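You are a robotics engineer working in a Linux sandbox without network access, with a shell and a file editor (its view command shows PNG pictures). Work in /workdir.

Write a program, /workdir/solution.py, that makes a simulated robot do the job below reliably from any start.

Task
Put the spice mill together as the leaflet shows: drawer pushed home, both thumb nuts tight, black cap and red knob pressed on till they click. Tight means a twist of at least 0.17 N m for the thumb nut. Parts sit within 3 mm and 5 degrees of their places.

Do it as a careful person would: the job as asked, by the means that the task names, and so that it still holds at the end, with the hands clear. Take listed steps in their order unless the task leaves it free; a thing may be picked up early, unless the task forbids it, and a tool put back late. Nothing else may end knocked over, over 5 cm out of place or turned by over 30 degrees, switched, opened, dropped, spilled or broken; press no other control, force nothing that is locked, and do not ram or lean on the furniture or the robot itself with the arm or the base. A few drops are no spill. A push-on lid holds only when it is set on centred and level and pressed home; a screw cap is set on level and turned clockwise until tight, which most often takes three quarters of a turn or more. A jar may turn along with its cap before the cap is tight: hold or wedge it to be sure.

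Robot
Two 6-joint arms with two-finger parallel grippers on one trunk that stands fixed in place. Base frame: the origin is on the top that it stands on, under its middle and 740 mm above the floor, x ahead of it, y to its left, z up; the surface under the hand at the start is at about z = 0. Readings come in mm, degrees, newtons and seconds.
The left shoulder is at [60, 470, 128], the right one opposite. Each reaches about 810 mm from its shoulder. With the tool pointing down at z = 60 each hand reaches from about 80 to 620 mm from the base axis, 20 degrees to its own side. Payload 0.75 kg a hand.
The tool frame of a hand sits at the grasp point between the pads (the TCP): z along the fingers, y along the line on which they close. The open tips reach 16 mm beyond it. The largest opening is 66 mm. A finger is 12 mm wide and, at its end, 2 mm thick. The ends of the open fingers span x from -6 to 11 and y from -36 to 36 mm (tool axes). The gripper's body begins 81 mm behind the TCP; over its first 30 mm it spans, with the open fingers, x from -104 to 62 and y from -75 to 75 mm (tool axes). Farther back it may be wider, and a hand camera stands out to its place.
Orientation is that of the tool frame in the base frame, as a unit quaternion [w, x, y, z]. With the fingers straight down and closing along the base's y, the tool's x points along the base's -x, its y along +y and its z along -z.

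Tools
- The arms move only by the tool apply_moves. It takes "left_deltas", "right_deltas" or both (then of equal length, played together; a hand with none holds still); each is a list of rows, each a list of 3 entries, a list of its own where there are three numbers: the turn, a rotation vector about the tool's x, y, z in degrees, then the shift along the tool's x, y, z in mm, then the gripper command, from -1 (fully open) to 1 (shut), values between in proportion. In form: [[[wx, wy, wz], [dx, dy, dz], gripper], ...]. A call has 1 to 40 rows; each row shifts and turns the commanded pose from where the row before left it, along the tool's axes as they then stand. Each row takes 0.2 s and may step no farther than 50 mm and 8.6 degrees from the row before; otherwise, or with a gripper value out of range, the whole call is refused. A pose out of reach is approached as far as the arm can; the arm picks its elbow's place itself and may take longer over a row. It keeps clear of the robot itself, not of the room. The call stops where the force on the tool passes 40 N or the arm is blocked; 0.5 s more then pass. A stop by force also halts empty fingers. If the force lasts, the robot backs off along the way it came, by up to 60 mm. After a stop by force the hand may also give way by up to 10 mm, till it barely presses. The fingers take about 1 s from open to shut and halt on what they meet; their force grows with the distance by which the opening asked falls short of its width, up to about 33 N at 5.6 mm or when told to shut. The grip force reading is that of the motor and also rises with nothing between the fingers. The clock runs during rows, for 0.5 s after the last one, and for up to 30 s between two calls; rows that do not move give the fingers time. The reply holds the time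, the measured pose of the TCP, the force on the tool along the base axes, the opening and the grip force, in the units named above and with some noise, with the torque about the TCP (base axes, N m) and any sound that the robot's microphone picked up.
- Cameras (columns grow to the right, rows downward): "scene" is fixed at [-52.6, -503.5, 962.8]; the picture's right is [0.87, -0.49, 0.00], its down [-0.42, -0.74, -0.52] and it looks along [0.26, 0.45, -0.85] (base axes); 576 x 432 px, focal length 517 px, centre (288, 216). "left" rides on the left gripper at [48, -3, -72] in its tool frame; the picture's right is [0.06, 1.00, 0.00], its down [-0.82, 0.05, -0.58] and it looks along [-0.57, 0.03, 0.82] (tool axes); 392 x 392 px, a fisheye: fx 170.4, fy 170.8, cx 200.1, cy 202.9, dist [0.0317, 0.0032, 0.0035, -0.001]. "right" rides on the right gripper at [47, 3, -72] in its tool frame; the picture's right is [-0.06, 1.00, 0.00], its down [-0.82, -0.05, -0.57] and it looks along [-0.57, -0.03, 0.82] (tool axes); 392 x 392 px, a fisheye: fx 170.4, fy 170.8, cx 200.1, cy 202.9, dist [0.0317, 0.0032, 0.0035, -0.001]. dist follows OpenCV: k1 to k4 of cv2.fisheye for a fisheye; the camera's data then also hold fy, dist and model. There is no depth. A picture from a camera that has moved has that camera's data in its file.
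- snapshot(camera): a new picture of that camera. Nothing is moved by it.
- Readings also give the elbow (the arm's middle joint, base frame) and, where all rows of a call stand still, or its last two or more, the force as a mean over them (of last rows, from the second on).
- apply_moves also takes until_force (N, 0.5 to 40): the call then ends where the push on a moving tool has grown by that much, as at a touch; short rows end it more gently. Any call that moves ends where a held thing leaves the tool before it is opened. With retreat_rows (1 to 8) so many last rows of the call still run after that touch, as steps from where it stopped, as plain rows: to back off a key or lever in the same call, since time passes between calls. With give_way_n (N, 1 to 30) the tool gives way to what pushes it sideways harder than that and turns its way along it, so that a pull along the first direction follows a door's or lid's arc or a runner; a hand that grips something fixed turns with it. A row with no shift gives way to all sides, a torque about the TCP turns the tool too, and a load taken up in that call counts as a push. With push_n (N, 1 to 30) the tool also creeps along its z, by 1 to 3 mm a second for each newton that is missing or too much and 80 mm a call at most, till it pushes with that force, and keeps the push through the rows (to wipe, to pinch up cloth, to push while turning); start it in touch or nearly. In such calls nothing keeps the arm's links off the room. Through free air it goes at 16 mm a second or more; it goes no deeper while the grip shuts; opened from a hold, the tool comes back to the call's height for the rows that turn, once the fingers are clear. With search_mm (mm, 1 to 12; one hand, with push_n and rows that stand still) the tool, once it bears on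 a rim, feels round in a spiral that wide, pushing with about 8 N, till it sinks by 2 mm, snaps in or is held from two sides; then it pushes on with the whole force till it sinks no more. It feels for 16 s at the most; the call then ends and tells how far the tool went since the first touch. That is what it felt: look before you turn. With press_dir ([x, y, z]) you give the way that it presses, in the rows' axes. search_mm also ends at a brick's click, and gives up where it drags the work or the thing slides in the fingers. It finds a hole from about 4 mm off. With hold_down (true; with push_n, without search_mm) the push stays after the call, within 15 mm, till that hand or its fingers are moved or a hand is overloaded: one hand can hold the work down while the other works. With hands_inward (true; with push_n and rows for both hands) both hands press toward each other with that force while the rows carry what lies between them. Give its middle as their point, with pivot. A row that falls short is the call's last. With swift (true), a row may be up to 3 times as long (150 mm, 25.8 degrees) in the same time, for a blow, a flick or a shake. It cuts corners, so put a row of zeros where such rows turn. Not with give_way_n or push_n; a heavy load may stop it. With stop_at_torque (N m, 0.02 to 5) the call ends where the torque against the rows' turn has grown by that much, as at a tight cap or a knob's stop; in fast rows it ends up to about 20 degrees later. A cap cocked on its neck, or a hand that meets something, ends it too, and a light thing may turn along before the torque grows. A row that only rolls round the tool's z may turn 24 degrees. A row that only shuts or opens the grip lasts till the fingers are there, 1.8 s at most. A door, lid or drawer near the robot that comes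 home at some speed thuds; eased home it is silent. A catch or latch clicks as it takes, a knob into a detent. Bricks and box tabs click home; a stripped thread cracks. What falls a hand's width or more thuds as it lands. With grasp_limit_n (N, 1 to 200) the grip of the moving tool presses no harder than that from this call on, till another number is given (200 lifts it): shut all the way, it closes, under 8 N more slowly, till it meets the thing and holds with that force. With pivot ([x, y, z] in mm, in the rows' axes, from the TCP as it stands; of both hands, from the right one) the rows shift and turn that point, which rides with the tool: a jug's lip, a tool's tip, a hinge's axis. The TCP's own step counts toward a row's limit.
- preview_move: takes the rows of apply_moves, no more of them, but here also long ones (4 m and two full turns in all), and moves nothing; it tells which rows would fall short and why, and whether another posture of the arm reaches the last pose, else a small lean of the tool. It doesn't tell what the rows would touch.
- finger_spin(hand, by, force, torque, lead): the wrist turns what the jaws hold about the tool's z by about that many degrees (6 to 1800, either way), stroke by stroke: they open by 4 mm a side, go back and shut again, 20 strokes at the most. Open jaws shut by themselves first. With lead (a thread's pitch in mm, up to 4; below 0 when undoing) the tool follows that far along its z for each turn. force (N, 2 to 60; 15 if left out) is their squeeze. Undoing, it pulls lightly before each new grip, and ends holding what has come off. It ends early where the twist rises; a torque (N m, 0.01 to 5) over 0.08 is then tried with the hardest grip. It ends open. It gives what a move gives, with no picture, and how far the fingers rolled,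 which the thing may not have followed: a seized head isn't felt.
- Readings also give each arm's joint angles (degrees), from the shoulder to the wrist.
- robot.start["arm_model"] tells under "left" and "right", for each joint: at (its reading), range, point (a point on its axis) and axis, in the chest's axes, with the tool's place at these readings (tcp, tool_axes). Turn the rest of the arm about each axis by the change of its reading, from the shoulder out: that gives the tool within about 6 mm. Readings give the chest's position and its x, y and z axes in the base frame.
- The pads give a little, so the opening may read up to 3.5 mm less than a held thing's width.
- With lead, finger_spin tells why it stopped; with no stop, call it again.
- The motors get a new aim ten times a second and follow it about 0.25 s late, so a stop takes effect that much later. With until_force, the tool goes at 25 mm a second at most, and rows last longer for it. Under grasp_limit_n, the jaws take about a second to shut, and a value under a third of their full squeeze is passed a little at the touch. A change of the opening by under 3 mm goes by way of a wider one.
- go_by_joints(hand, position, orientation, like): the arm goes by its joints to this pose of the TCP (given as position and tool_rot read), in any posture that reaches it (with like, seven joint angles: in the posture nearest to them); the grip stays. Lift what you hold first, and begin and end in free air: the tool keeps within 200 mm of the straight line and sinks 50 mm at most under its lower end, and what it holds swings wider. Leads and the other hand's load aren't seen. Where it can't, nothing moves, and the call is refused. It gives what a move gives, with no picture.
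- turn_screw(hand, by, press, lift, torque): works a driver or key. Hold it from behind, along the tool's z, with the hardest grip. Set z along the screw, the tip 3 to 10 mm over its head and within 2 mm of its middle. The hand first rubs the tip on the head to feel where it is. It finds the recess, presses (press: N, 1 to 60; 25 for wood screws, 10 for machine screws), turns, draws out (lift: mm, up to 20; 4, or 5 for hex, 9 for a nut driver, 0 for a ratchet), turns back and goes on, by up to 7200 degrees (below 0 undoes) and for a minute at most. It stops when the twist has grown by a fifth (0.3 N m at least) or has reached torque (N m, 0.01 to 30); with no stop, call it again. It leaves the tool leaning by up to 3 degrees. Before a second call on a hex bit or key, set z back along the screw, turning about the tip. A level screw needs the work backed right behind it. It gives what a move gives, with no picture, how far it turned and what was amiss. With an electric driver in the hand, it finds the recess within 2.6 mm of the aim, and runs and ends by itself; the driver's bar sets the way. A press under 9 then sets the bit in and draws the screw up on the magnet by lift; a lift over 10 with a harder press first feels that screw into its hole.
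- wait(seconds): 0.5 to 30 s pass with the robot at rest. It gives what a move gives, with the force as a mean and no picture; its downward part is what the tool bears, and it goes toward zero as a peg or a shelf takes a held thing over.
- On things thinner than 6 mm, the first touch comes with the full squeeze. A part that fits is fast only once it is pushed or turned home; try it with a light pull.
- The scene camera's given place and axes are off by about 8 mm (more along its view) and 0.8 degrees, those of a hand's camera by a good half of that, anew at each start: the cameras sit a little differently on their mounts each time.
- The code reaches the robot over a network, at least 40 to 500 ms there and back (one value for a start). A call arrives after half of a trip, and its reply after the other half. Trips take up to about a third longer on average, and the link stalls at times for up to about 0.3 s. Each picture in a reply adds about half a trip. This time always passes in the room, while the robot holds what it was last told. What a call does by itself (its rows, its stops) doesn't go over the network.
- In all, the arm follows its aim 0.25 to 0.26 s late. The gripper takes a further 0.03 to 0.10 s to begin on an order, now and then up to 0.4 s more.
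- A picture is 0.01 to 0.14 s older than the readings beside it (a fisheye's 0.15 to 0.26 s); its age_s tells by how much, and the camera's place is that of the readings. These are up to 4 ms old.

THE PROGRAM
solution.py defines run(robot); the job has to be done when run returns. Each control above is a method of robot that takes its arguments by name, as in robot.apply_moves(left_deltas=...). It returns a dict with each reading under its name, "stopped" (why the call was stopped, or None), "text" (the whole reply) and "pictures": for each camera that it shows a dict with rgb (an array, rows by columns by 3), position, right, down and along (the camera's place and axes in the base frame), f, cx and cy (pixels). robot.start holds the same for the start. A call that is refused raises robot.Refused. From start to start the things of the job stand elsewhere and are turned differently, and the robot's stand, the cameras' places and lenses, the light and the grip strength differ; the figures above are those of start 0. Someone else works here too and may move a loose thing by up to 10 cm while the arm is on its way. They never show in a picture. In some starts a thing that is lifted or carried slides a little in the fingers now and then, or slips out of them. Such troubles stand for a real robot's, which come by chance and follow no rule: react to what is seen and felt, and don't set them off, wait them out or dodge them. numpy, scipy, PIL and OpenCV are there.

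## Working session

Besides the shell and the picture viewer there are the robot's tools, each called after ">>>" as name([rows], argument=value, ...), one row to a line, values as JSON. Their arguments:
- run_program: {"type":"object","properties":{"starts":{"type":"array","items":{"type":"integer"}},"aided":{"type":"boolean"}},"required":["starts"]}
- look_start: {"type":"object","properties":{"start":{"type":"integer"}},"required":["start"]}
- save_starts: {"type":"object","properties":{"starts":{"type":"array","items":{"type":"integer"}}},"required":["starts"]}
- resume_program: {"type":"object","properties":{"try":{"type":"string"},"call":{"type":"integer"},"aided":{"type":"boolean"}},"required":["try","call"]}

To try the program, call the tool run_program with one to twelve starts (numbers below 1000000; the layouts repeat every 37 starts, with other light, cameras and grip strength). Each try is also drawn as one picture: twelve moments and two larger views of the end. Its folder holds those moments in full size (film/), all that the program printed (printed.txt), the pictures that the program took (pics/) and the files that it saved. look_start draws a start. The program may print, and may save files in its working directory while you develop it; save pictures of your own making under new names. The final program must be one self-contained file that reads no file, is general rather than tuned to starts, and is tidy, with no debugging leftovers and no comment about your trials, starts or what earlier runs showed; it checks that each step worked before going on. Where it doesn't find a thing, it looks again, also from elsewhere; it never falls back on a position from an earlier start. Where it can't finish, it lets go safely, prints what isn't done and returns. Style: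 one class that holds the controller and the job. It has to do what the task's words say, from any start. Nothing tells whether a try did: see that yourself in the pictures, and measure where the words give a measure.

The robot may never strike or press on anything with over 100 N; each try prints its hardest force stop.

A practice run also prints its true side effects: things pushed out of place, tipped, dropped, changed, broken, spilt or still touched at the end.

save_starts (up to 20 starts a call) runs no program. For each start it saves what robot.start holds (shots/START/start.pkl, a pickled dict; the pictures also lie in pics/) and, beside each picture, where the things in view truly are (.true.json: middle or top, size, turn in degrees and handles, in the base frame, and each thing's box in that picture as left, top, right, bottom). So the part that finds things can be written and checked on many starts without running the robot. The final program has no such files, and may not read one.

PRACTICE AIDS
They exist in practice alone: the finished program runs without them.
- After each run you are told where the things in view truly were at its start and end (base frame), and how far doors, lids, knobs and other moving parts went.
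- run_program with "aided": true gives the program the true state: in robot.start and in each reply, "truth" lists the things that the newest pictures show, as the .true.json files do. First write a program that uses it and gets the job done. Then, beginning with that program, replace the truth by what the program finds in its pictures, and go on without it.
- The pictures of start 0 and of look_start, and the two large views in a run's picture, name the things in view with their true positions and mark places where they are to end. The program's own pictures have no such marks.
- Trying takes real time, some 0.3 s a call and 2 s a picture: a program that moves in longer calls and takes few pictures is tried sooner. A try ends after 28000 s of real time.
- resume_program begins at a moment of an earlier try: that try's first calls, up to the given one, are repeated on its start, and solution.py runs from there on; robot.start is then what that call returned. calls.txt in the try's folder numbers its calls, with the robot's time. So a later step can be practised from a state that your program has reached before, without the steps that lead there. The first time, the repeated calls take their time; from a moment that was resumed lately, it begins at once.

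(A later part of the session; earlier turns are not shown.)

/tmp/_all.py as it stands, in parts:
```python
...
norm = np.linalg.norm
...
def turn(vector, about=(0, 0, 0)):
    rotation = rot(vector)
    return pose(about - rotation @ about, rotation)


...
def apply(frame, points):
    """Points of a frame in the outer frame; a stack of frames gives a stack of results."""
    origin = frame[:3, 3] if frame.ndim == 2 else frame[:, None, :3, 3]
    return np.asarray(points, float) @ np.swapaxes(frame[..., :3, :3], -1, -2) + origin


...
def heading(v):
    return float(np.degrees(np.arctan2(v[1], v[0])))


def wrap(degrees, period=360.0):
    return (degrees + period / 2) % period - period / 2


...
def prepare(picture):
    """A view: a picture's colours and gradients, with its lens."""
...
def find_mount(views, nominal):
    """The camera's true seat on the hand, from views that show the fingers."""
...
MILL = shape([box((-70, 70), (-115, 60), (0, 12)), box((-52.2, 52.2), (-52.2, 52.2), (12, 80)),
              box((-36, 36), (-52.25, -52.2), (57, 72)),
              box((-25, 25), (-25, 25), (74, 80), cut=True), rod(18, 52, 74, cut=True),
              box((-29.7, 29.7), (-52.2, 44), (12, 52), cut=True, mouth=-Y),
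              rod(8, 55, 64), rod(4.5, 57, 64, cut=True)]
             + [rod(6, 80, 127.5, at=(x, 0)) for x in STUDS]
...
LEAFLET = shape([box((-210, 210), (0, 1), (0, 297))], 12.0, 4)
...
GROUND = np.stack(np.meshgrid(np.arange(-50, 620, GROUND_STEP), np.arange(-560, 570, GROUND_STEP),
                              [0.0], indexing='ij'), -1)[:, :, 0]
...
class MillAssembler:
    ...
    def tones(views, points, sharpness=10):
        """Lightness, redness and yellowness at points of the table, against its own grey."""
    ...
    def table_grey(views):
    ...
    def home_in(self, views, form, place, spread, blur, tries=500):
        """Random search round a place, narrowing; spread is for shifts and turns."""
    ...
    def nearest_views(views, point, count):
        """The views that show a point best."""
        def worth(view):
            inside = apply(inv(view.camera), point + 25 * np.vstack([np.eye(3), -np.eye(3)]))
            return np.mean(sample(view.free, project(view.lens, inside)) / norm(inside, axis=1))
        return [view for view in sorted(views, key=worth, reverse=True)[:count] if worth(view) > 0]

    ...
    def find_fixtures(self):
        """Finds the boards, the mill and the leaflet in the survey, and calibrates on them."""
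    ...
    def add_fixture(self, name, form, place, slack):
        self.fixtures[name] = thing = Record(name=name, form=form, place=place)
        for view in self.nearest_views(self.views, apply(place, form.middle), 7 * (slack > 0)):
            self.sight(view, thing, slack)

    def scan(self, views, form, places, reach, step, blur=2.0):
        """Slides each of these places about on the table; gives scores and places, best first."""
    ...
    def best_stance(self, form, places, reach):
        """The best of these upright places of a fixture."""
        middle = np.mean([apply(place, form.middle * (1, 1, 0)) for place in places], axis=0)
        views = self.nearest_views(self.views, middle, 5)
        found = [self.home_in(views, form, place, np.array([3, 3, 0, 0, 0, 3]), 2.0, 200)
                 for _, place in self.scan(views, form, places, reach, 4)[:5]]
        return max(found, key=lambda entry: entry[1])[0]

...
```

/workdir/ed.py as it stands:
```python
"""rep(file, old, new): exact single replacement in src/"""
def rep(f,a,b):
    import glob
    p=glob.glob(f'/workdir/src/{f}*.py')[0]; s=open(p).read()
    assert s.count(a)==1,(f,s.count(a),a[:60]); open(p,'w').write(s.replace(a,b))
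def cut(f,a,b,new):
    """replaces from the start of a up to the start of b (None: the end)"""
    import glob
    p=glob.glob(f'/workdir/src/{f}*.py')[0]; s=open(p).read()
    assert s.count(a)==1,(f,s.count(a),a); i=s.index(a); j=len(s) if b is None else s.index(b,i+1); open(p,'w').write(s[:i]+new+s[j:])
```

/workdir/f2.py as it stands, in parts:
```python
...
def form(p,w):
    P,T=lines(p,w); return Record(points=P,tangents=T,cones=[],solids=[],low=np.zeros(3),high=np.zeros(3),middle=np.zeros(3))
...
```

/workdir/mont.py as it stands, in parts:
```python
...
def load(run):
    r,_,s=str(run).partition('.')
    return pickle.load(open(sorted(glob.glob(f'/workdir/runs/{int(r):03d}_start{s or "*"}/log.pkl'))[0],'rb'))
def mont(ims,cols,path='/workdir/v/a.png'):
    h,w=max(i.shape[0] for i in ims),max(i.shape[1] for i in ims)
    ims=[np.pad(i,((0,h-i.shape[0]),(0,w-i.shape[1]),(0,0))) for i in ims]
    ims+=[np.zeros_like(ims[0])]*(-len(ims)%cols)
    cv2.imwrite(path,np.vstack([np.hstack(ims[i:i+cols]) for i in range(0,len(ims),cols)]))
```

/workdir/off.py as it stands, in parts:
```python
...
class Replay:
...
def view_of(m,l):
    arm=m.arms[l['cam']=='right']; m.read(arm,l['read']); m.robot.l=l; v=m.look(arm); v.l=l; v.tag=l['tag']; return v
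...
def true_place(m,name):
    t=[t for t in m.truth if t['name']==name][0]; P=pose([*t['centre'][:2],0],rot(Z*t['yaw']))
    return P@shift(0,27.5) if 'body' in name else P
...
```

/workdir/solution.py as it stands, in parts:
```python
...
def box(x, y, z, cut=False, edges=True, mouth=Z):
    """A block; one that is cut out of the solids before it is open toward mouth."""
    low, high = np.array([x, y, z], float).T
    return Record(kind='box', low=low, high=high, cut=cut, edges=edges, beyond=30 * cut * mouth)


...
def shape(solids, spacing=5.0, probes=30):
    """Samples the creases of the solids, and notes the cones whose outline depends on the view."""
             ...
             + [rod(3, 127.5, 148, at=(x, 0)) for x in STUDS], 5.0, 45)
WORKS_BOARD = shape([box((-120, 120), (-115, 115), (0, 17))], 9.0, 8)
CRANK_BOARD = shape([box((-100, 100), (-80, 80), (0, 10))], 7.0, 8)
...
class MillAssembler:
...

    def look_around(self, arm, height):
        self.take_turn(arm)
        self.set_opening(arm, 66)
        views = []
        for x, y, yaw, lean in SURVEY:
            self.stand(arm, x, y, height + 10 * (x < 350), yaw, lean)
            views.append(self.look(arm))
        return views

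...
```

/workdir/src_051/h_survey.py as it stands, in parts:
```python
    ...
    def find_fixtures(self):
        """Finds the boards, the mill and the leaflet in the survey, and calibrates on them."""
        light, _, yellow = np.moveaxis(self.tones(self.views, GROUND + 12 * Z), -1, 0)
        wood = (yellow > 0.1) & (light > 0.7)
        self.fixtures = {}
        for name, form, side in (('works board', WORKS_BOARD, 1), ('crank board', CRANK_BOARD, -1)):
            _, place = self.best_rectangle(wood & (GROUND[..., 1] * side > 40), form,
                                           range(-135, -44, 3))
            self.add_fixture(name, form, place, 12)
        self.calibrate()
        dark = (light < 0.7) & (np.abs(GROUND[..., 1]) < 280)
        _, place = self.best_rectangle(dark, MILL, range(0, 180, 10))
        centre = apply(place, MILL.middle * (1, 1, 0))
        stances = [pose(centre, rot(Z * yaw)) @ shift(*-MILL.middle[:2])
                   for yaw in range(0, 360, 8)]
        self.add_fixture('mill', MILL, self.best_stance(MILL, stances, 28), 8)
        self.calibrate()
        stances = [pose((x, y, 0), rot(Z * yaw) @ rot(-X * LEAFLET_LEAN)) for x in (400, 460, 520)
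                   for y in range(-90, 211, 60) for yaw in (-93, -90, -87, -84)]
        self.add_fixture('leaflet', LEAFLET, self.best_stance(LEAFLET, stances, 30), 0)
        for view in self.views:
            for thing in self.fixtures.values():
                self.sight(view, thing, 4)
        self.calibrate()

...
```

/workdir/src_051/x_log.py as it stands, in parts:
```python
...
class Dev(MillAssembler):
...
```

View /workdir/v/a.png

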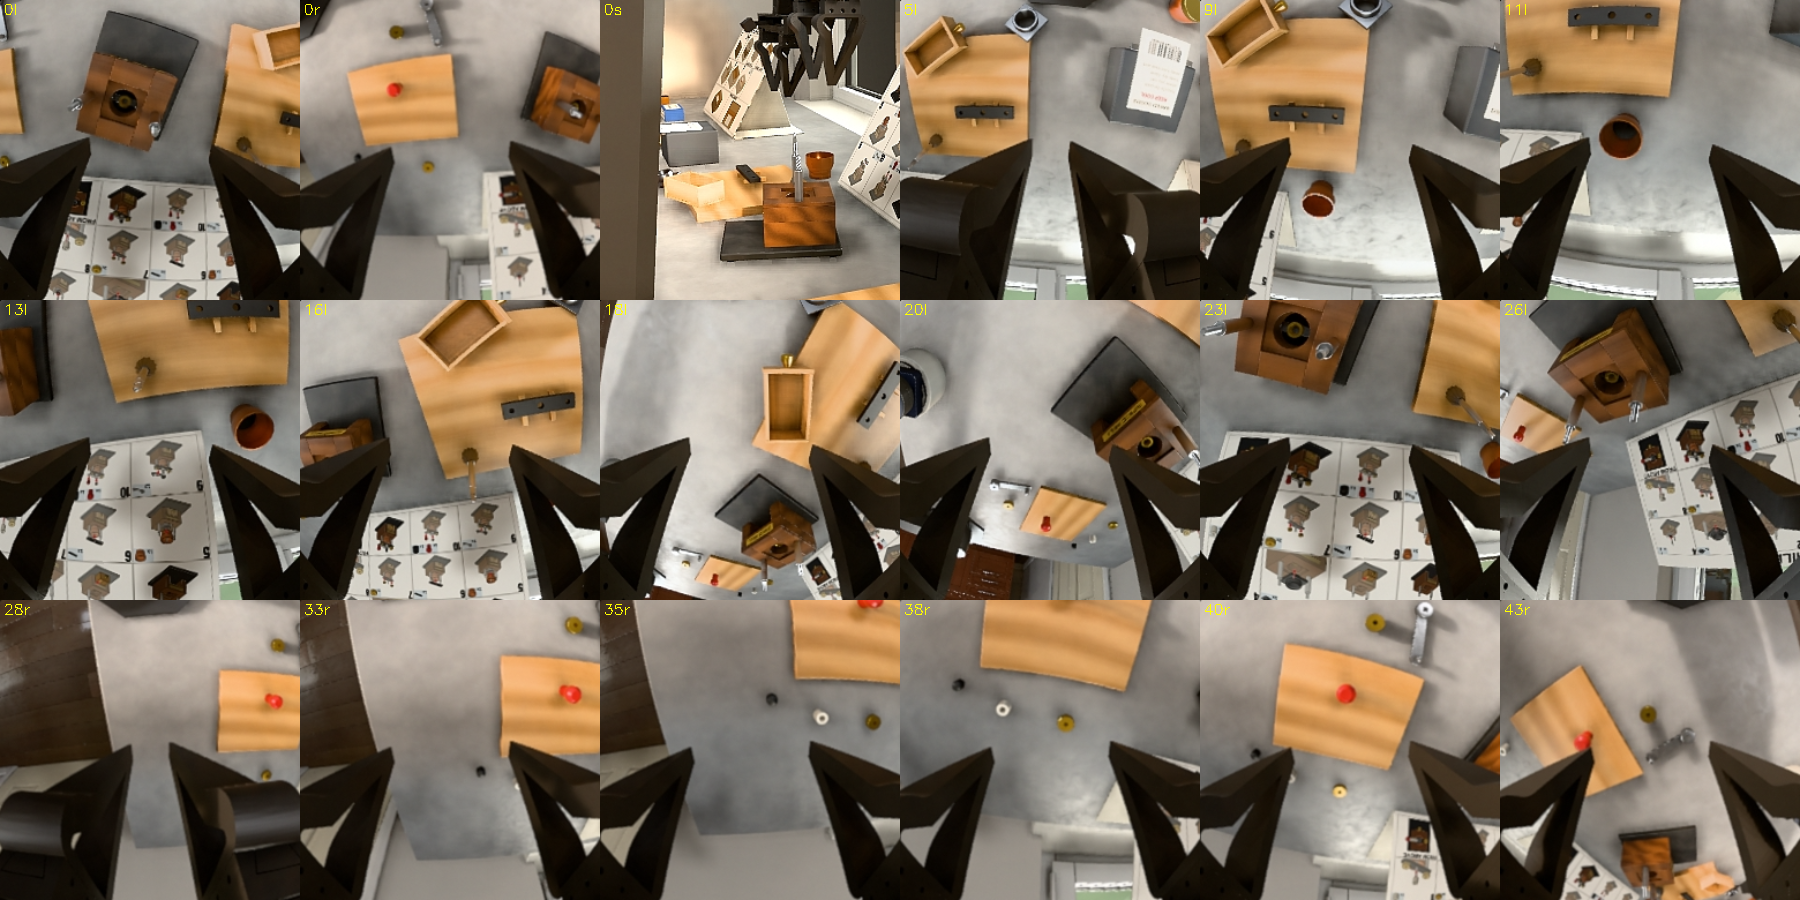

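```bash
cd /workdir; cat > d219.py <<'EOF'
from off import *
import off
def surveyed(run,stop=None):
    d=load(run); m=Dev(Replay(d)); m.d=d; m.note=lambda *a,**k:None
    L=d['log'][:18]
    for arm,ls in zip(m.arms,(L[:9],L[9:])):
        first=prepare(d['start']['pictures'][arm.name]); first.width=d['start'][arm.name+'_width']
        second=prepare(ls[0]['pic']); second.width=ls[0]['read'][arm.name+'_width']
        arm.mount=find_mount([first,second],arm.mount)
        m.views+=[view_of(m,l) for l in ls[1:]]
        arm.grey=m.table_grey(m.views[-8:])
    m.truth=d['start']['truth']+[t for l in L for t in l['truth'] or []]
    return m
if __name__=='__main__':
    m=surveyed('055.219'); T=true_place(m,'spice mill body'); print('true',T[:2,3],heading(T[:3,0]))
    br=m.best_rectangle
    def spy(mask,form,yaws):
        s,p=br(mask,form,yaws)
        if form is MILL:
            print('rect',s,apply(p,MILL.middle)[:2],heading(p[:3,0]),'true',apply(T,MILL.middle)[:2])
            light,red,yel=np.moveaxis(m.tones(m.views,GROUND+12*Z),-1,0)
            mont([cv2.cvtColor(np.uint8(np.clip(a,0,1)*255)[::-1,::-1],cv2.COLOR_GRAY2BGR) for a in (light/1.5,mask*1.,red*2)],3)
        return s,p
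    m.best_rectangle=spy
    t=time.time(); m.find_fixtures(); print(time.time()-t)
    P=m.fixtures['mill'].place; print(P[:2,3],heading(P[:3,0]))
    views=m.nearest_views(m.views,P[:3,3],7)
    for yaw in (0,90,180,270):
        p,s=m.home_in(views,MILL,P@turn(Z*yaw),np.array([3,3,0,0,0,3]),2.0,200); print(yaw,s,p[:2,3],heading(p[:3,0]))
EOF
python3 d219.py
```

```text
true [347.56  46.88] -105.00000000000001
rect 0.7182588 [370.  49.] 160.0 true [321.  54.]
4.219290494918823
[349.93  43.79] 74.56714377869119
0 0.47002633107473557 [349.22  43.24] 75.19263776493332
90 0.29871144133537203 [349.06  43.01] 164.17345027185084
180 0.5727293411039719 [349.13  43.61] -105.15898727406318
270 0.25681185538526596 [348.76  43.12] -15.309749434192852
```

View /workdir/v/a.png

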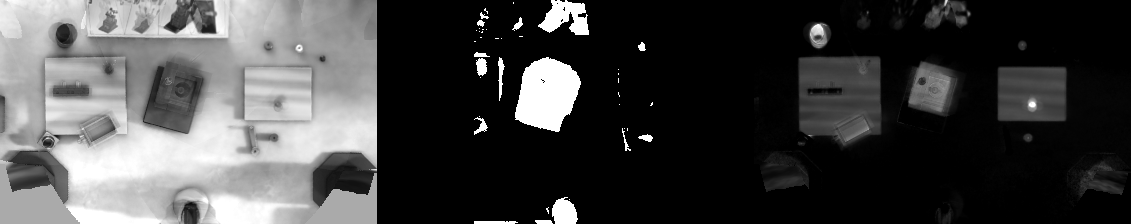

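```bash
cd /workdir; rm -rf src_054; cp -r src src_054; cat > /tmp/e.py <<'EOF'
from ed import *
rep('h_','''        self.add_fixture('mill', MILL, self.best_stance(MILL, stances, 28), 8)
''','''        place = self.best_stance(MILL, stances, 60)
        quarter_turns = [place @ turn(Z * yaw) for yaw in range(0, 360, 90)]
        self.add_fixture('mill', MILL, self.best_stance(MILL, quarter_turns, 8), 8)
''')
EOF
PYTHONPATH=. python3 /tmp/e.py; cat > d220.py <<'EOF'
from d219 import *
cv2.setNumThreads(1)
runs=[p.split('/')[2] for p in sorted(glob.glob('/workdir/runs/*/ck_0.pkl'.replace('/workdir/','./')))]
seen=set(); todo=[]
for r in runs[::-1]:
    n,s=int(r[:3]),int(r.split('start')[1])
    if n>=33 and s not in seen: seen.add(s); todo.append(f'{n}.{s}')
for run in todo[int(sys.argv[1])::2]:
    try:
        m=surveyed(run); T=true_place(m,'spice mill body')
    except Exception as e: print(run,'skip',repr(e)[:60]); continue
    out=[]; bs=m.best_stance
    def spy(form,places,reach):
        if form is MILL:
            mid=np.mean([apply(p,form.middle*(1,1,0)) for p in places],axis=0)
            if len(places)>4: out.append('guess off %.0f'%norm(mid[:2]-apply(T,MILL.middle)[:2]))
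            else:
                views=m.nearest_views(m.views,mid,5)
                sc=[m.home_in(views,form,p,np.array([3,3,0,0,0,3]),2.0,200)[1] for _,p in [m.scan(views,form,[q],reach,4)[0] for q in places]]
                out.append(np.array(sc))
        p=bs(form,places,reach)
        if form is MILL: out.append('%.0fmm %.0fdeg'%(norm((p-T)[:2,3]),wrap(heading(p[:3,0])-heading(T[:3,0]))))
        if form is LEAFLET: raise StopIteration
        return p
    m.best_stance=spy; t=time.time()
    try: m.find_fixtures()
    except StopIteration: pass
    print(run,'yaw %.0f'%heading(T[:3,0]),*out,'%.0fs'%(time.time()-t),flush=True)
EOF
export OMP_NUM_THREADS=1 OPENBLAS_NUM_THREADS=1; (timeout 420 python3 d220.py 0 > /tmp/o0.txt 2>&1 & timeout 420 python3 d220.py 1 > /tmp/o1.txt 2>&1; wait); cat /tmp/o0.txt /tmp/o1.txt
```

```text
55.219 yaw -105 guess off 49 4mm -0deg [0.54 0.27 0.45 0.3 ] 4mm -0deg 4s
50.55 yaw -94 guess off 29 4mm 0deg [0.54 0.3  0.48 0.25] 4mm 0deg 3s
50.53 yaw -96 guess off 8 1mm -1deg [0.55 0.22 0.47 0.24] 1mm -1deg 4s
50.141 yaw -58 guess off 40 9mm 0deg [0.56 0.27 0.44 0.29] 9mm 0deg 4s
48.148 yaw -90 guess off 8 5mm -0deg [0.56 0.26 0.47 0.31] 5mm -1deg 4s
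48.136 yaw -102 guess off 14 4mm 1deg [0.51 0.22 0.46 0.28] 4mm 1deg 3s
47.132 yaw -101 guess off 2 2mm 1deg [0.53 0.26 0.49 0.27] 2mm 1deg 3s
45.51 yaw -106 guess off 3 5mm 0deg [0.59 0.31 0.49 0.31] 5mm -0deg 3s
45.48 yaw -65 guess off 12 1mm 0deg [0.56 0.26 0.46 0.22] 1mm 0deg 4s
45.41 yaw -166 guess off 3 4mm 1deg [0.62 0.32 0.46 0.35] 3mm 0deg 4s
44.47 yaw 179 guess off 5 2mm -1deg [0.55 0.27 0.38 0.25] 1mm -0deg 4s
44.43 yaw -10 guess off 7 1mm -1deg [0.54 0.28 0.44 0.26] 2mm -1deg 4s
44.38 yaw 94 guess off 13 3mm 1deg [0.59 0.3  0.52 0.28] 3mm 1deg 4s
43.5 yaw 81 guess off 9 9mm 0deg [0.55 0.23 0.5  0.18] 8mm -1deg 3s
43.35 yaw -160 guess off 13 3mm 1deg [0.6  0.3  0.44 0.3 ] 4mm 0deg 4s
43.33 yaw 144 guess off 33 3mm 0deg [0.61 0.29 0.45 0.31] 3mm 0deg 4s
42.32 yaw 177 guess off 22 5mm 0deg [0.6  0.34 0.42 0.34] 5mm 0deg 4s
42.30 yaw -58 guess off 5 10mm 0deg [0.58 0.31 0.45 0.3 ] 10mm -0deg 4s
42.27 yaw -55 guess off 10 3mm -1deg [0.51 0.23 0.4  0.25] 2mm -1deg 3s
41.24 yaw 156 guess off 33 2mm -1deg [0.52 0.27 0.37 0.27] 1mm -0deg 3s
41.16 yaw -96 guess off 7 1mm -1deg [0.57 0.2  0.49 0.23] 1mm -1deg 4s
39.26 yaw 95 guess off 11 1mm -1deg [0.59 0.35 0.51 0.3 ] 1mm -1deg 4s
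39.21 yaw -101 guess off 9 0mm 1deg [0.58 0.26 0.45 0.25] 0mm 1deg 4s
38.18 yaw -94 guess off 17 5mm -0deg [0.56 0.28 0.51 0.28] 5mm -0deg 4s
38.11 yaw -65 guess off 9 1mm 1deg [0.55 0.28 0.44 0.23] 1mm 1deg 4s
37.23 yaw -108 guess off 28 4mm 0deg [0.56 0.25 0.47 0.27] 4mm 0deg 4s
37.19 yaw -91 guess off 6 1mm 0deg [0.62 0.28 0.49 0.29] 1mm -0deg 3s
37.13 yaw 144 guess off 5 1mm -1deg [0.54 0.27 0.41 0.27] 1mm -0deg 3s
36.6 yaw -10 guess off 12 1mm -1deg [0.57 0.24 0.43 0.28] 1mm -0deg 4s
36.10 yaw 179 guess off 4 1mm -1deg [0.54 0.33 0.39 0.27] 1mm -1deg 4s
36.0 yaw -90 guess off 5 4mm -1deg [0.56 0.25 0.45 0.28] 4mm -0deg 4s
35.15 yaw -12 guess off 26 7mm 0deg [0.56 0.26 0.44 0.33] 6mm -0deg 4s
50.56 yaw -91 guess off 9 2mm -0deg [0.65 0.28 0.54 0.35] 2mm 0deg 4s
50.54 yaw -14 guess off 36 4mm -1deg [0.53 0.23 0.43 0.28] 4mm -1deg 4s
50.52 yaw -12 guess off 28 5mm -0deg [0.49 0.24 0.39 0.29] 7mm -0deg 4s
48.169 yaw -101 guess off 6 0mm 1deg [0.52 0.26 0.49 0.26] 0mm 0deg 4s
48.137 yaw 95 guess off 12 1mm -1deg [0.61 0.35 0.52 0.31] 1mm -1deg 4s
48.134 yaw -108 guess off 25 5mm 0deg [0.55 0.25 0.45 0.25] 5mm 1deg 3s
47.131 yaw -101 guess off 4 1mm -0deg [0.59 0.31 0.5  0.3 ] 1mm -0deg 3s
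45.50 yaw 144 guess off 11 2mm -0deg [0.54 0.25 0.41 0.27] 2mm -1deg 3s
45.44 yaw 49 guess off 13 3mm 0deg [0.5  0.25 0.4  0.25] 3mm 0deg 4s
45.39 yaw 43 guess off 32 6mm 1deg [0.56 0.34 0.45 0.32] 6mm 1deg 4s
44.46 yaw -87 guess off 7 6mm -0deg [0.55 0.25 0.43 0.22] 6mm -0deg 4s
44.40 yaw 151 guess off 24 3mm -0deg [0.54 0.25 0.39 0.29] 2mm -0deg 4s
44.37 yaw -90 guess off 11 5mm -1deg [0.56 0.26 0.45 0.28] 5mm -1deg 4s
43.36 yaw 150 guess off 16 4mm -1deg [0.6  0.25 0.49 0.26] 4mm -1deg 4s
43.34 yaw -105 guess off 18 3mm -0deg [0.57 0.25 0.46 0.33] 3mm -0deg 4s
43.29 yaw -11 guess off 23 6mm -1deg [0.56 0.28 0.47 0.31] 6mm -0deg 4s
42.31 yaw 162 guess off 10 6mm -1deg [0.53 0.27 0.4  0.24] 6mm -0deg 4s
42.28 yaw -90 guess off 14 6mm -1deg [0.53 0.18 0.44 0.21] 6mm -1deg 4s
41.8 yaw -100 guess off 11 2mm 1deg [0.56 0.24 0.47 0.27] 2mm 1deg 4s
41.22 yaw -73 guess off 4 7mm -0deg [0.57 0.23 0.45 0.24] 7mm -0deg 4s
41.12 yaw 87 guess off 27 4mm -0deg [0.6  0.29 0.48 0.29] 4mm 0deg 4s
39.25 yaw -102 guess off 14 5mm 1deg [0.51 0.21 0.46 0.27] 4mm 1deg 4s
39.20 yaw -101 guess off 7 2mm -0deg [0.59 0.29 0.47 0.27] 2mm -0deg 3s
38.17 yaw -14 guess off 20 5mm -1deg [0.56 0.25 0.45 0.28] 5mm -1deg 3s
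37.7 yaw 49 guess off 9 3mm -1deg [0.54 0.29 0.43 0.29] 3mm -0deg 4s
37.2 yaw 43 guess off 28 6mm 1deg [0.57 0.36 0.46 0.32] 6mm 1deg 4s
37.14 yaw -106 guess off 7 5mm 0deg [0.56 0.28 0.45 0.3 ] 6mm -0deg 4s
36.9 yaw -87 guess off 8 8mm -0deg [0.46 0.19 0.35 0.18] 8mm -0deg 4s
36.3 yaw 151 guess off 14 4mm -1deg [0.59 0.24 0.44 0.32] 3mm -1deg 4s
36.1 yaw 94 guess off 13 4mm 1deg [0.61 0.31 0.52 0.28] 4mm 1deg 4s
35.4 yaw -166 guess off 3 4mm 0deg [0.61 0.29 0.44 0.32] 4mm 0deg 4s
```

```bash
cd /workdir; grep -n "^def shape" -A32 src/b_shape.py; sed -i 's/^                out.append(np.array(sc))/                out.append(np.array(sc)); out.append(np.array([m.scan(views,FOOT,[q],4,2)[0][0] for q in places]))/' d220.py; sed -i 's/^cv2.setNumThreads(1)/cv2.setNumThreads(1); FOOT=shape([MILL.solids[0],box((-52.2,52.2),(-52.2,52.2),(12,80),edges=False)],5.0,8)/' d220.py
export OMP_NUM_THREADS=1 OPENBLAS_NUM_THREADS=1; (timeout 420 python3 d220.py 0 > /tmp/o0.txt 2>&1 & timeout 420 python3 d220.py 1 > /tmp/o1.txt 2>&1; wait); cat /tmp/o0.txt /tmp/o1.txt | python3 -c "
import sys,re
R=[]
for l in sys.stdin:
    a=[list(map(float,x.split())) for x in re.findall(r'\[(.*?)\]',l)]
    if len(a)<2: print(l); continue
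    R.append((round(a[1][0]-max(a[1][1:]),2),round(a[0][0]-max(a[0][1:]),2),l.split()[0],a[1]))
R.sort(); print(len(R)); [print(r) for r in R[:12]]; print(R[len(R)//2])"
```

```text
46:def shape(solids, spacing=5.0, probes=30):
47-    """Samples the creases of the solids, and notes the cones whose outline depends on the view."""
48-    points, tangents, cones, corners = [], [], [], []
49-    for solid in solids:
50-        if solid.kind == 'box':
51-            ends = (solid.low, solid.high)
52-            corners += ends
53-            for a in range(3 * solid.edges):
54-                b, c = (a + 1) % 3, (a + 2) % 3
55-                count = int(round((solid.high[a] - solid.low[a]) / spacing))
56-                for i, j in ((0, 0), (0, 1), (1, 0), (1, 1)):
57-                    line = np.zeros((count, 3))
58-                    line[:, a] = np.interp(np.arange(count) + 0.5, (0, count),
59-                                           (solid.low[a], solid.high[a]))
60-                    line[:, b], line[:, c] = ends[i][b], ends[j][c]
61-                    points.append(line)
62-                    tangents.append(np.tile(np.eye(3)[a], (count, 1)))
63-            continue
64-        profile, widest = solid.profile, solid.profile[:, 1].max()
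65-        corners += list(apply(solid.frame, [(-widest, -widest, profile[0, 0]),
66-                                            (widest, widest, profile[-1, 0])]))
67-        if not solid.edges:
68-            continue
69-        slopes = np.arctan2(*np.diff(profile, axis=0).T[::-1])
70-        bends = np.abs(np.diff(np.r_[np.pi / 2, slopes, -np.pi / 2]))
71-        for (z, r), bend in zip(profile, bends):
72-            if bend > np.radians(32) and r > 1:
73-                a = np.linspace(0, 2 * np.pi, max(10, int(2 * np.pi * r / spacing)), False)
74-                ring = np.c_[r * np.cos(a), r * np.sin(a), np.full(len(a), z)]
75-                points.append(apply(solid.frame, ring))
76-                tangents.append(np.c_[-np.sin(a), np.cos(a), 0 * a] @ solid.frame[:3, :3].T)
77-        for (z0, r0), (z1, r1) in zip(profile, profile[1:]):
78-            if not solid.cut and z1 - z0 > 0.5:
63
(0.22, 0.1, '44.43', [0.48, 0.08, 0.26, 0.1])
(0.24, 0.09, '48.137', [0.55, 0.31, 0.31, 0.21])
(0.26, 0.08, '39.26', [0.56, 0.29, 0.3, 0.19])
(0.27, 0.05, '38.18', [0.55, 0.12, 0.28, 0.2])
(0.27, 0.11, '44.37', [0.53, 0.07, 0.26, 0.05])
(0.28, 0.05, '43.5', [0.56, 0.1, 0.28, 0.13])
(0.28, 0.09, '41.8', [0.59, 0.11, 0.31, 0.19])
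(0.28, 0.1, '50.54', [0.54, 0.16, 0.26, 0.14])
(0.28, 0.11, '38.17', [0.56, 0.15, 0.28, 0.14])
(0.28, 0.12, '35.15', [0.56, 0.12, 0.28, 0.12])
(0.29, 0.04, '47.132', [0.53, 0.05, 0.24, 0.17])
(0.29, 0.1, '45.51', [0.59, 0.19, 0.3, 0.17])
(0.32, 0.05, '48.136', [0.58, 0.19, 0.26, 0.18])
```

```bash
cd /workdir; cat > /tmp/e.py <<'EOF'
from ed import *
rep('h_','''        place = self.best_stance(MILL, stances, 60)
        quarter_turns = [place @ turn(Z * yaw) for yaw in range(0, 360, 90)]
        self.add_fixture('mill', MILL, self.best_stance(MILL, quarter_turns, 8), 8)
''','''        self.add_fixture('mill', MILL, self.face_mill(self.best_stance(MILL, stances, 60)), 8)
''')
rep('h_','''    def look_around(self''','''    def face_mill(self, place):
        """The quarter turn of the mill's place that fits its foot; its body is alike all round."""
        views = self.nearest_views(self.views, place[:3, 3], 5)
        turns = [place @ turn(Z * yaw) for yaw in range(0, 360, 90)]
        return self.scan(views, MILL_FOOT, turns, 4, 2)[0][1]

    def look_around(self''')
rep('f_','''WORKS_BOARD = ''','''MILL_FOOT = shape([MILL.solids[0], box((-52.2, 52.2), (-52.2, 52.2), (12, 80), edges=False)])
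WORKS_BOARD = ''')
EOF
PYTHONPATH=. python3 /tmp/e.py; cat > d221.py <<'EOF'
from d219 import *
for run in ('55.219','48.169','44.43','50.141','48.137'):
    m=surveyed(run); T=true_place(m,'spice mill body'); m.find_fixtures(); P=m.fixtures['mill'].place
    print(run,(P-T)[:2,3],wrap(heading(P[:3,0])-heading(T[:3,0])),[round(wrap(heading(m.face_mill(P@turn(Z*y))[:3,0])-heading(T[:3,0]))) for y in (0,90,180,270)])
EOF
python3 d221.py; python3 final.py; cp solution.py final_056.py; diff final_054.py solution.py
```

```text
55.219 [ 2.58 -2.36] -0.4716076642454823 [0, 0, 0, 0]
48.169 [ 0.59 -0.28] 0.7810685202479988 [1, 1, 1, 1]
44.43 [-0.3 -1.8] -0.2701835712118452 [0, 0, 0, 0]
50.141 [12.09  0.32] 0.05561120748444637 [0, 0, 0, 0]
48.137 [1.17 0.81] -0.703126597243795 [-1, -1, -1, -1]
once: ['__init__']
2492 lines
550a551
> MILL_FOOT = shape([MILL.solids[0], box((-52.2, 52.2), (-52.2, 52.2), (12, 80), edges=False)])
1131c1132
<         self.add_fixture('mill', MILL, self.best_stance(MILL, stances, 28), 8)
---
>         self.add_fixture('mill', MILL, self.face_mill(self.best_stance(MILL, stances, 60)), 8)
1163a1165,1170
> 
>     def face_mill(self, place):
>         """The quarter turn of the mill's place that fits its foot; its body is alike all round."""
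>         views = self.nearest_views(self.views, place[:3, 3], 5)
>         turns = [place @ turn(Z * yaw) for yaw in range(0, 360, 90)]
>         return self.scan(views, MILL_FOOT, turns, 4, 2)[0][1]
```

>>> run_program(starts=[219,225,226,227,228,229])

```text
start 219: the program ran to its end; ended at 1264 s after 792 calls; force stops 0; side effects: none; picture: runs/056_start219/film.png
truly, at the start (base frame, mm): spice mill body middle [321.0, 54.0, 74.0], turned -105.0 degrees; mill drawer middle [225.0, 282.0, 35.0], turned -152.0 degrees; ring burr middle [195.0, 425.0, 17.0], turned -126.0 degrees; burr spindle middle [407.0, 246.0, 67.0], turned -89.0 degrees; copper hopper middle [501.0, 378.0, 23.0], turned 156.0 degrees; mill bridge middle [345.0, 358.0, 29.0], turned -89.0 degrees; spacer collar middle [476.0, -323.0, 9.0], turned 73.0 degrees; mill crank middle [201.0, -187.0, 11.0], turned 10.0 degrees; thumb nut middle [208.0, -250.0, 7.0], turned -36.0 degrees; thumb nut middle [485.0, -231.0, 7.0], turned 67.0 degrees; spindle cap middle [447.0, -393.0, 8.0], turned 127.0 degrees; crank knob middle [308.0, -262.0, 28.0], turned 54.0 degrees; mill crank board middle [340.0, -260.0, 5.0], turned -90.0 degrees; spice mill leaflet middle [608.0, 99.0, 133.0], turned -90.0 degrees; mill works board middle [331.0, 315.0, 12.0], turned -89.0 degrees
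truly, at the end (base frame, mm): spice mill body middle [322.0, 52.0, 74.0], turned -105.0 degrees; mill drawer middle [333.0, 49.0, 33.0], turned -105.0 degrees; ring burr middle [349.0, 45.0, 80.0], turned -15.0 degrees; burr spindle middle [349.0, 46.0, 117.0], turned -14.0 degrees; copper hopper middle [349.0, 45.0, 104.0], turned -101.0 degrees; mill bridge middle [348.0, 46.0, 131.0], turned 75.0 degrees; spacer collar middle [349.0, 47.0, 144.0], turned -120.0 degrees; mill crank middle [339.0, 13.0, 162.0], turned -106.0 degrees; thumb nut middle [338.0, 4.0, 142.0], turned -150.0 degrees; thumb nut middle [359.0, 85.0, 142.0], turned 104.0 degrees; spindle cap middle [349.0, 47.0, 176.0], turned 85.0 degrees; crank knob middle [329.0, -22.0, 172.0], turned -28.0 degrees; shipping label middle [245.0, 620.0, 75.0], turned -90.0 degrees; label feeder middle [271.0, 620.0, 38.0], turned -90.0 degrees; mill works board middle [331.0, 315.0, 12.0], turned -89.0 degrees; mill crank board middle [340.0, -260.0, 5.0], turned -90.0 degrees
The spice mill is put together.

start 225: the program ran to its end; ended at 2703 s after 1301 calls; force stops 0; side effects: none; picture: runs/056_start225/film.png
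truly, at the start (base frame, mm): spice mill body middle [335.0, 35.0, 74.0], turned 150.0 degrees; mill drawer middle [205.0, 299.0, 35.0], turned -117.0 degrees; ring burr middle [493.0, 428.0, 13.0], turned -117.0 degrees; burr spindle middle [350.0, 216.0, 67.0], turned -95.0 degrees; copper hopper middle [228.0, 449.0, 23.0], turned -2.0 degrees; mill bridge middle [300.0, 334.0, 29.0], turned -95.0 degrees; spacer collar middle [180.0, -135.0, 9.0], turned -169.0 degrees; mill crank middle [444.0, -324.0, 17.0], turned -22.0 degrees; thumb nut middle [336.0, -221.0, 17.0], turned -152.0 degrees; thumb nut middle [272.0, -390.0, 7.0], turned -161.0 degrees; spindle cap middle [312.0, -133.0, 8.0], turned -166.0 degrees; crank knob middle [200.0, -175.0, 18.0], turned 9.0 degrees; mill crank board middle [340.0, -260.0, 5.0], turned -90.0 degrees; spice mill leaflet middle [595.0, 123.0, 133.0], turned -87.0 degrees; mill works board middle [282.0, 293.0, 12.0], turned -95.0 degrees
truly, at the end (base frame, mm): spice mill body middle [330.0, 36.0, 74.0], turned 148.0 degrees; mill drawer middle [323.0, 26.0, 33.0], turned 147.0 degrees; ring burr middle [316.0, 12.0, 86.0], turned 158.0 degrees; burr spindle middle [315.0, 13.0, 117.0], turned -120.0 degrees; copper hopper middle [315.0, 13.0, 112.0], turned -114.0 degrees; mill bridge middle [315.0, 13.0, 141.0], turned 149.0 degrees; spacer collar middle [180.0, -135.0, 9.0], turned -169.0 degrees; mill crank middle [480.0, -403.0, 11.0], turned -8.0 degrees; thumb nut middle [428.0, -87.0, 7.0], turned -22.0 degrees; thumb nut middle [280.0, 35.0, 145.0], turned 99.0 degrees; spindle cap middle [312.0, -133.0, 8.0], turned -166.0 degrees; crank knob middle [200.0, -175.0, 18.0], turned 9.0 degrees; label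 feeder middle [271.0, 620.0, 38.0], turned -90.0 degrees; mill works board middle [282.0, 293.0, 12.0], turned -95.0 degrees; mill crank board middle [340.0, -260.0, 5.0], turned -90.0 degrees
Stopped, because the thumb nut comes down beside its seat.
Not done: thumb nut, spacer, crank, red knob, black cap.

start 226: the program ran to its end; ended at 1252 s after 799 calls; force stops 0; side effects: none; picture: runs/056_start226/film.png
truly, at the start (base frame, mm): spice mill body middle [360.0, -44.0, 74.0], turned -166.0 degrees; mill drawer middle [190.0, 139.0, 26.0], turned -69.0 degrees; ring burr middle [236.0, 413.0, 17.0], turned 99.0 degrees; burr spindle middle [416.0, 189.0, 67.0], turned -95.0 degrees; copper hopper middle [309.0, 118.0, 23.0], turned 152.0 degrees; mill bridge middle [367.0, 307.0, 29.0], turned -95.0 degrees; spacer collar middle [292.0, -290.0, 19.0], turned 51.0 degrees; mill crank middle [444.0, -425.0, 17.0], turned 162.0 degrees; thumb nut middle [320.0, -187.0, 7.0], turned -147.0 degrees; thumb nut middle [471.0, -313.0, 7.0], turned -81.0 degrees; spindle cap middle [289.0, -338.0, 18.0], turned -99.0 degrees; crank knob middle [217.0, -196.0, 18.0], turned -25.0 degrees; mill crank board middle [340.0, -310.0, 5.0], turned -90.0 degrees; mill works board middle [348.0, 266.0, 12.0], turned -95.0 degrees; spice mill leaflet middle [616.0, -22.0, 133.0], turned -90.0 degrees
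truly, at the end (base frame, mm): spice mill body middle [360.0, -44.0, 74.0], turned -166.0 degrees; mill drawer middle [363.0, -55.0, 33.0], turned -166.0 degrees; ring burr middle [366.0, -71.0, 80.0], turned 104.0 degrees; burr spindle middle [366.0, -71.0, 117.0], turned -76.0 degrees; copper hopper middle [366.0, -71.0, 104.0], turned -33.0 degrees; mill bridge middle [365.0, -71.0, 131.0], turned 15.0 degrees; spacer collar middle [365.0, -71.0, 145.0], turned 81.0 degrees; mill crank middle [332.0, -79.0, 161.0], turned -167.0 degrees; thumb nut middle [407.0, -61.0, 142.0], turned 116.0 degrees; thumb nut middle [326.0, -81.0, 142.0], turned -76.0 degrees; spindle cap middle [365.0, -71.0, 176.0], turned -174.0 degrees; crank knob middle [296.0, -87.0, 171.0], turned 0.0 degrees; shipping label middle [245.0, 570.0, 75.0], turned -90.0 degrees; label feeder middle [271.0, 570.0, 38.0], turned -90.0 degrees; mill crank board middle [340.0, -310.0, 5.0], turned -90.0 degrees; marmalade jar middle [120.0, 625.0, 26.0], turned -90.0 degrees
The spice mill is put together.

start 227: the program ran to its end; ended at 1278 s after 797 calls; force stops 0; side effects: none; picture: runs/056_start227/film.png
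truly, at the start (base frame, mm): spice mill body middle [200.0, 102.0, 74.0], turned 81.0 degrees; mill drawer middle [202.0, 270.0, 35.0], turned -76.0 degrees; ring burr middle [208.0, 445.0, 30.0], turned -117.0 degrees; burr spindle middle [384.0, 286.0, 67.0], turned -90.0 degrees; copper hopper middle [430.0, 494.0, 30.0], turned -15.0 degrees; mill bridge middle [325.0, 399.0, 29.0], turned -90.0 degrees; spacer collar middle [355.0, -207.0, 19.0], turned 140.0 degrees; mill crank middle [296.0, -104.0, 11.0], turned -21.0 degrees; thumb nut middle [399.0, -334.0, 7.0], turned -22.0 degrees; thumb nut middle [420.0, -278.0, 12.0], turned 101.0 degrees; spindle cap middle [178.0, -228.0, 8.0], turned 111.0 degrees; crank knob middle [186.0, -344.0, 18.0], turned 149.0 degrees; spice mill leaflet middle [548.0, 88.0, 133.0], turned -89.0 degrees; mill crank board middle [320.0, -229.0, 5.0], turned -83.0 degrees; mill works board middle [310.0, 356.0, 12.0], turned -90.0 degrees
truly, at the end (base frame, mm): spice mill body middle [200.0, 102.0, 74.0], turned 81.0 degrees; mill drawer middle [189.0, 103.0, 33.0], turned 81.0 degrees; ring burr middle [173.0, 106.0, 80.0], turned 170.0 degrees; burr spindle middle [173.0, 106.0, 117.0], turned 82.0 degrees; copper hopper middle [173.0, 106.0, 104.0], turned 33.0 degrees; mill bridge middle [172.0, 106.0, 131.0], turned 81.0 degrees; spacer collar middle [173.0, 105.0, 144.0], turned 61.0 degrees; mill crank middle [179.0, 140.0, 162.0], turned 81.0 degrees; thumb nut middle [166.0, 65.0, 142.0], turned -27.0 degrees; thumb nut middle [180.0, 148.0, 142.0], turned 21.0 degrees; spindle cap middle [173.0, 106.0, 176.0], turned 43.0 degrees; crank knob middle [185.0, 176.0, 172.0], turned -141.0 degrees; shipping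 label middle [195.0, 670.0, 75.0], turned -90.0 degrees; mill works board middle [310.0, 356.0, 12.0], turned -90.0 degrees; label feeder middle [221.0, 670.0, 38.0], turned -90.0 degrees; mill crank board middle [320.0, -229.0, 5.0], turned -83.0 degrees
The spice mill is put together.

start 228: the program ran to its end; ended at 1425 s after 938 calls; force stops 0; side effects: none; picture: runs/056_start228/film.png
truly, at the start (base frame, mm): spice mill body middle [268.0, 10.0, 74.0], turned -10.0 degrees; mill drawer middle [304.0, 167.0, 18.0], turned 93.0 degrees; ring burr middle [178.0, 347.0, 13.0], turned -34.0 degrees; burr spindle middle [415.0, 250.0, 67.0], turned -90.0 degrees; copper hopper middle [440.0, 166.0, 23.0], turned -178.0 degrees; mill bridge middle [355.0, 363.0, 29.0], turned -90.0 degrees; spacer collar middle [474.0, -119.0, 9.0], turned 177.0 degrees; mill crank middle [290.0, -194.0, 21.0], turned -103.0 degrees; thumb nut middle [467.0, -199.0, 7.0], turned -145.0 degrees; thumb nut middle [340.0, -420.0, 7.0], turned 23.0 degrees; spindle cap middle [380.0, -111.0, 8.0], turned 80.0 degrees; crank knob middle [433.0, -342.0, 18.0], turned -149.0 degrees; mill crank board middle [314.0, -250.0, 5.0], turned -84.0 degrees; mill works board middle [340.0, 320.0, 12.0], turned -90.0 degrees; spice mill leaflet middle [617.0, 144.0, 133.0], turned -89.0 degrees
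truly, at the end (base frame, mm): spice mill body middle [269.0, 10.0, 74.0], turned -10.0 degrees; mill drawer middle [271.0, 22.0, 33.0], turned -10.0 degrees; ring burr middle [273.0, 38.0, 80.0], turned -11.0 degrees; copper hopper middle [274.0, 38.0, 104.0], turned 13.0 degrees; mill bridge middle [272.0, 38.0, 131.0], turned 171.0 degrees; mill crank middle [307.0, 32.0, 161.0], turned -9.0 degrees; thumb nut middle [315.0, 30.0, 142.0], turned 51.0 degrees; thumb nut middle [232.0, 45.0, 142.0], turned 170.0 degrees; spindle cap middle [273.0, 38.0, 176.0], turned 3.0 degrees; crank knob middle [343.0, 26.0, 171.0], turned 5.0 degrees; shipping label middle [245.0, 620.0, 75.0], turned -90.0 degrees; label feeder middle [271.0, 620.0, 38.0], turned -90.0 degrees; mill works board middle [340.0, 320.0, 12.0], turned -90.0 degrees; mill crank board middle [314.0, -250.0, 5.0], turned -84.0 degrees
The spice mill is put together.

start 229: the program ran to its end; ended at 1189 s after 767 calls; force stops 0; side effects: none; picture: runs/056_start229/film.png
truly, at the start (base frame, mm): spice mill body middle [263.0, -43.0, 74.0], turned 49.0 degrees; mill drawer middle [190.0, 188.0, 31.0], turned 149.0 degrees; ring burr middle [428.0, 67.0, 13.0], turned -22.0 degrees; burr spindle middle [393.0, 180.0, 67.0], turned -97.0 degrees; copper hopper middle [479.0, 352.0, 30.0], turned -116.0 degrees; mill bridge middle [347.0, 299.0, 29.0], turned -97.0 degrees; spacer collar middle [472.0, -428.0, 9.0], turned 3.0 degrees; mill crank middle [351.0, -321.0, 21.0], turned -166.0 degrees; thumb nut middle [326.0, -267.0, 17.0], turned -103.0 degrees; thumb nut middle [505.0, -263.0, 7.0], turned -16.0 degrees; spindle cap middle [465.0, -277.0,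 8.0], turned 3.0 degrees; crank knob middle [221.0, -282.0, 18.0], turned -147.0 degrees; mill crank board middle [339.0, -326.0, 5.0], turned -88.0 degrees; spice mill leaflet middle [581.0, 3.0, 133.0], turned -87.0 degrees; mill works board middle [327.0, 258.0, 12.0], turned -97.0 degrees
truly, at the end (base frame, mm): spice mill body middle [264.0, -42.0, 74.0], turned 49.0 degrees; mill drawer middle [255.0, -35.0, 33.0], turned 49.0 degrees; ring burr middle [243.0, -24.0, 80.0], turned 49.0 degrees; burr spindle middle [243.0, -24.0, 117.0], turned -40.0 degrees; copper hopper middle [243.0, -24.0, 104.0], turned 128.0 degrees; mill bridge middle [243.0, -25.0, 131.0], turned -131.0 degrees; spacer collar middle [243.0, -25.0, 144.0], turned 17.0 degrees; mill crank middle [265.0, 1.0, 162.0], turned 50.0 degrees; thumb nut middle [215.0, -56.0, 142.0], turned -165.0 degrees; thumb nut middle [270.0, 8.0, 142.0], turned 18.0 degrees; spindle cap middle [243.0, -24.0, 176.0], turned 52.0 degrees; crank knob middle [289.0, 29.0, 172.0], turned -34.0 degrees; mill crank board middle [339.0, -326.0, 5.0], turned -88.0 degrees; mill works board middle [327.0, 258.0, 12.0], turned -97.0 degrees
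The spice mill is put together.
```

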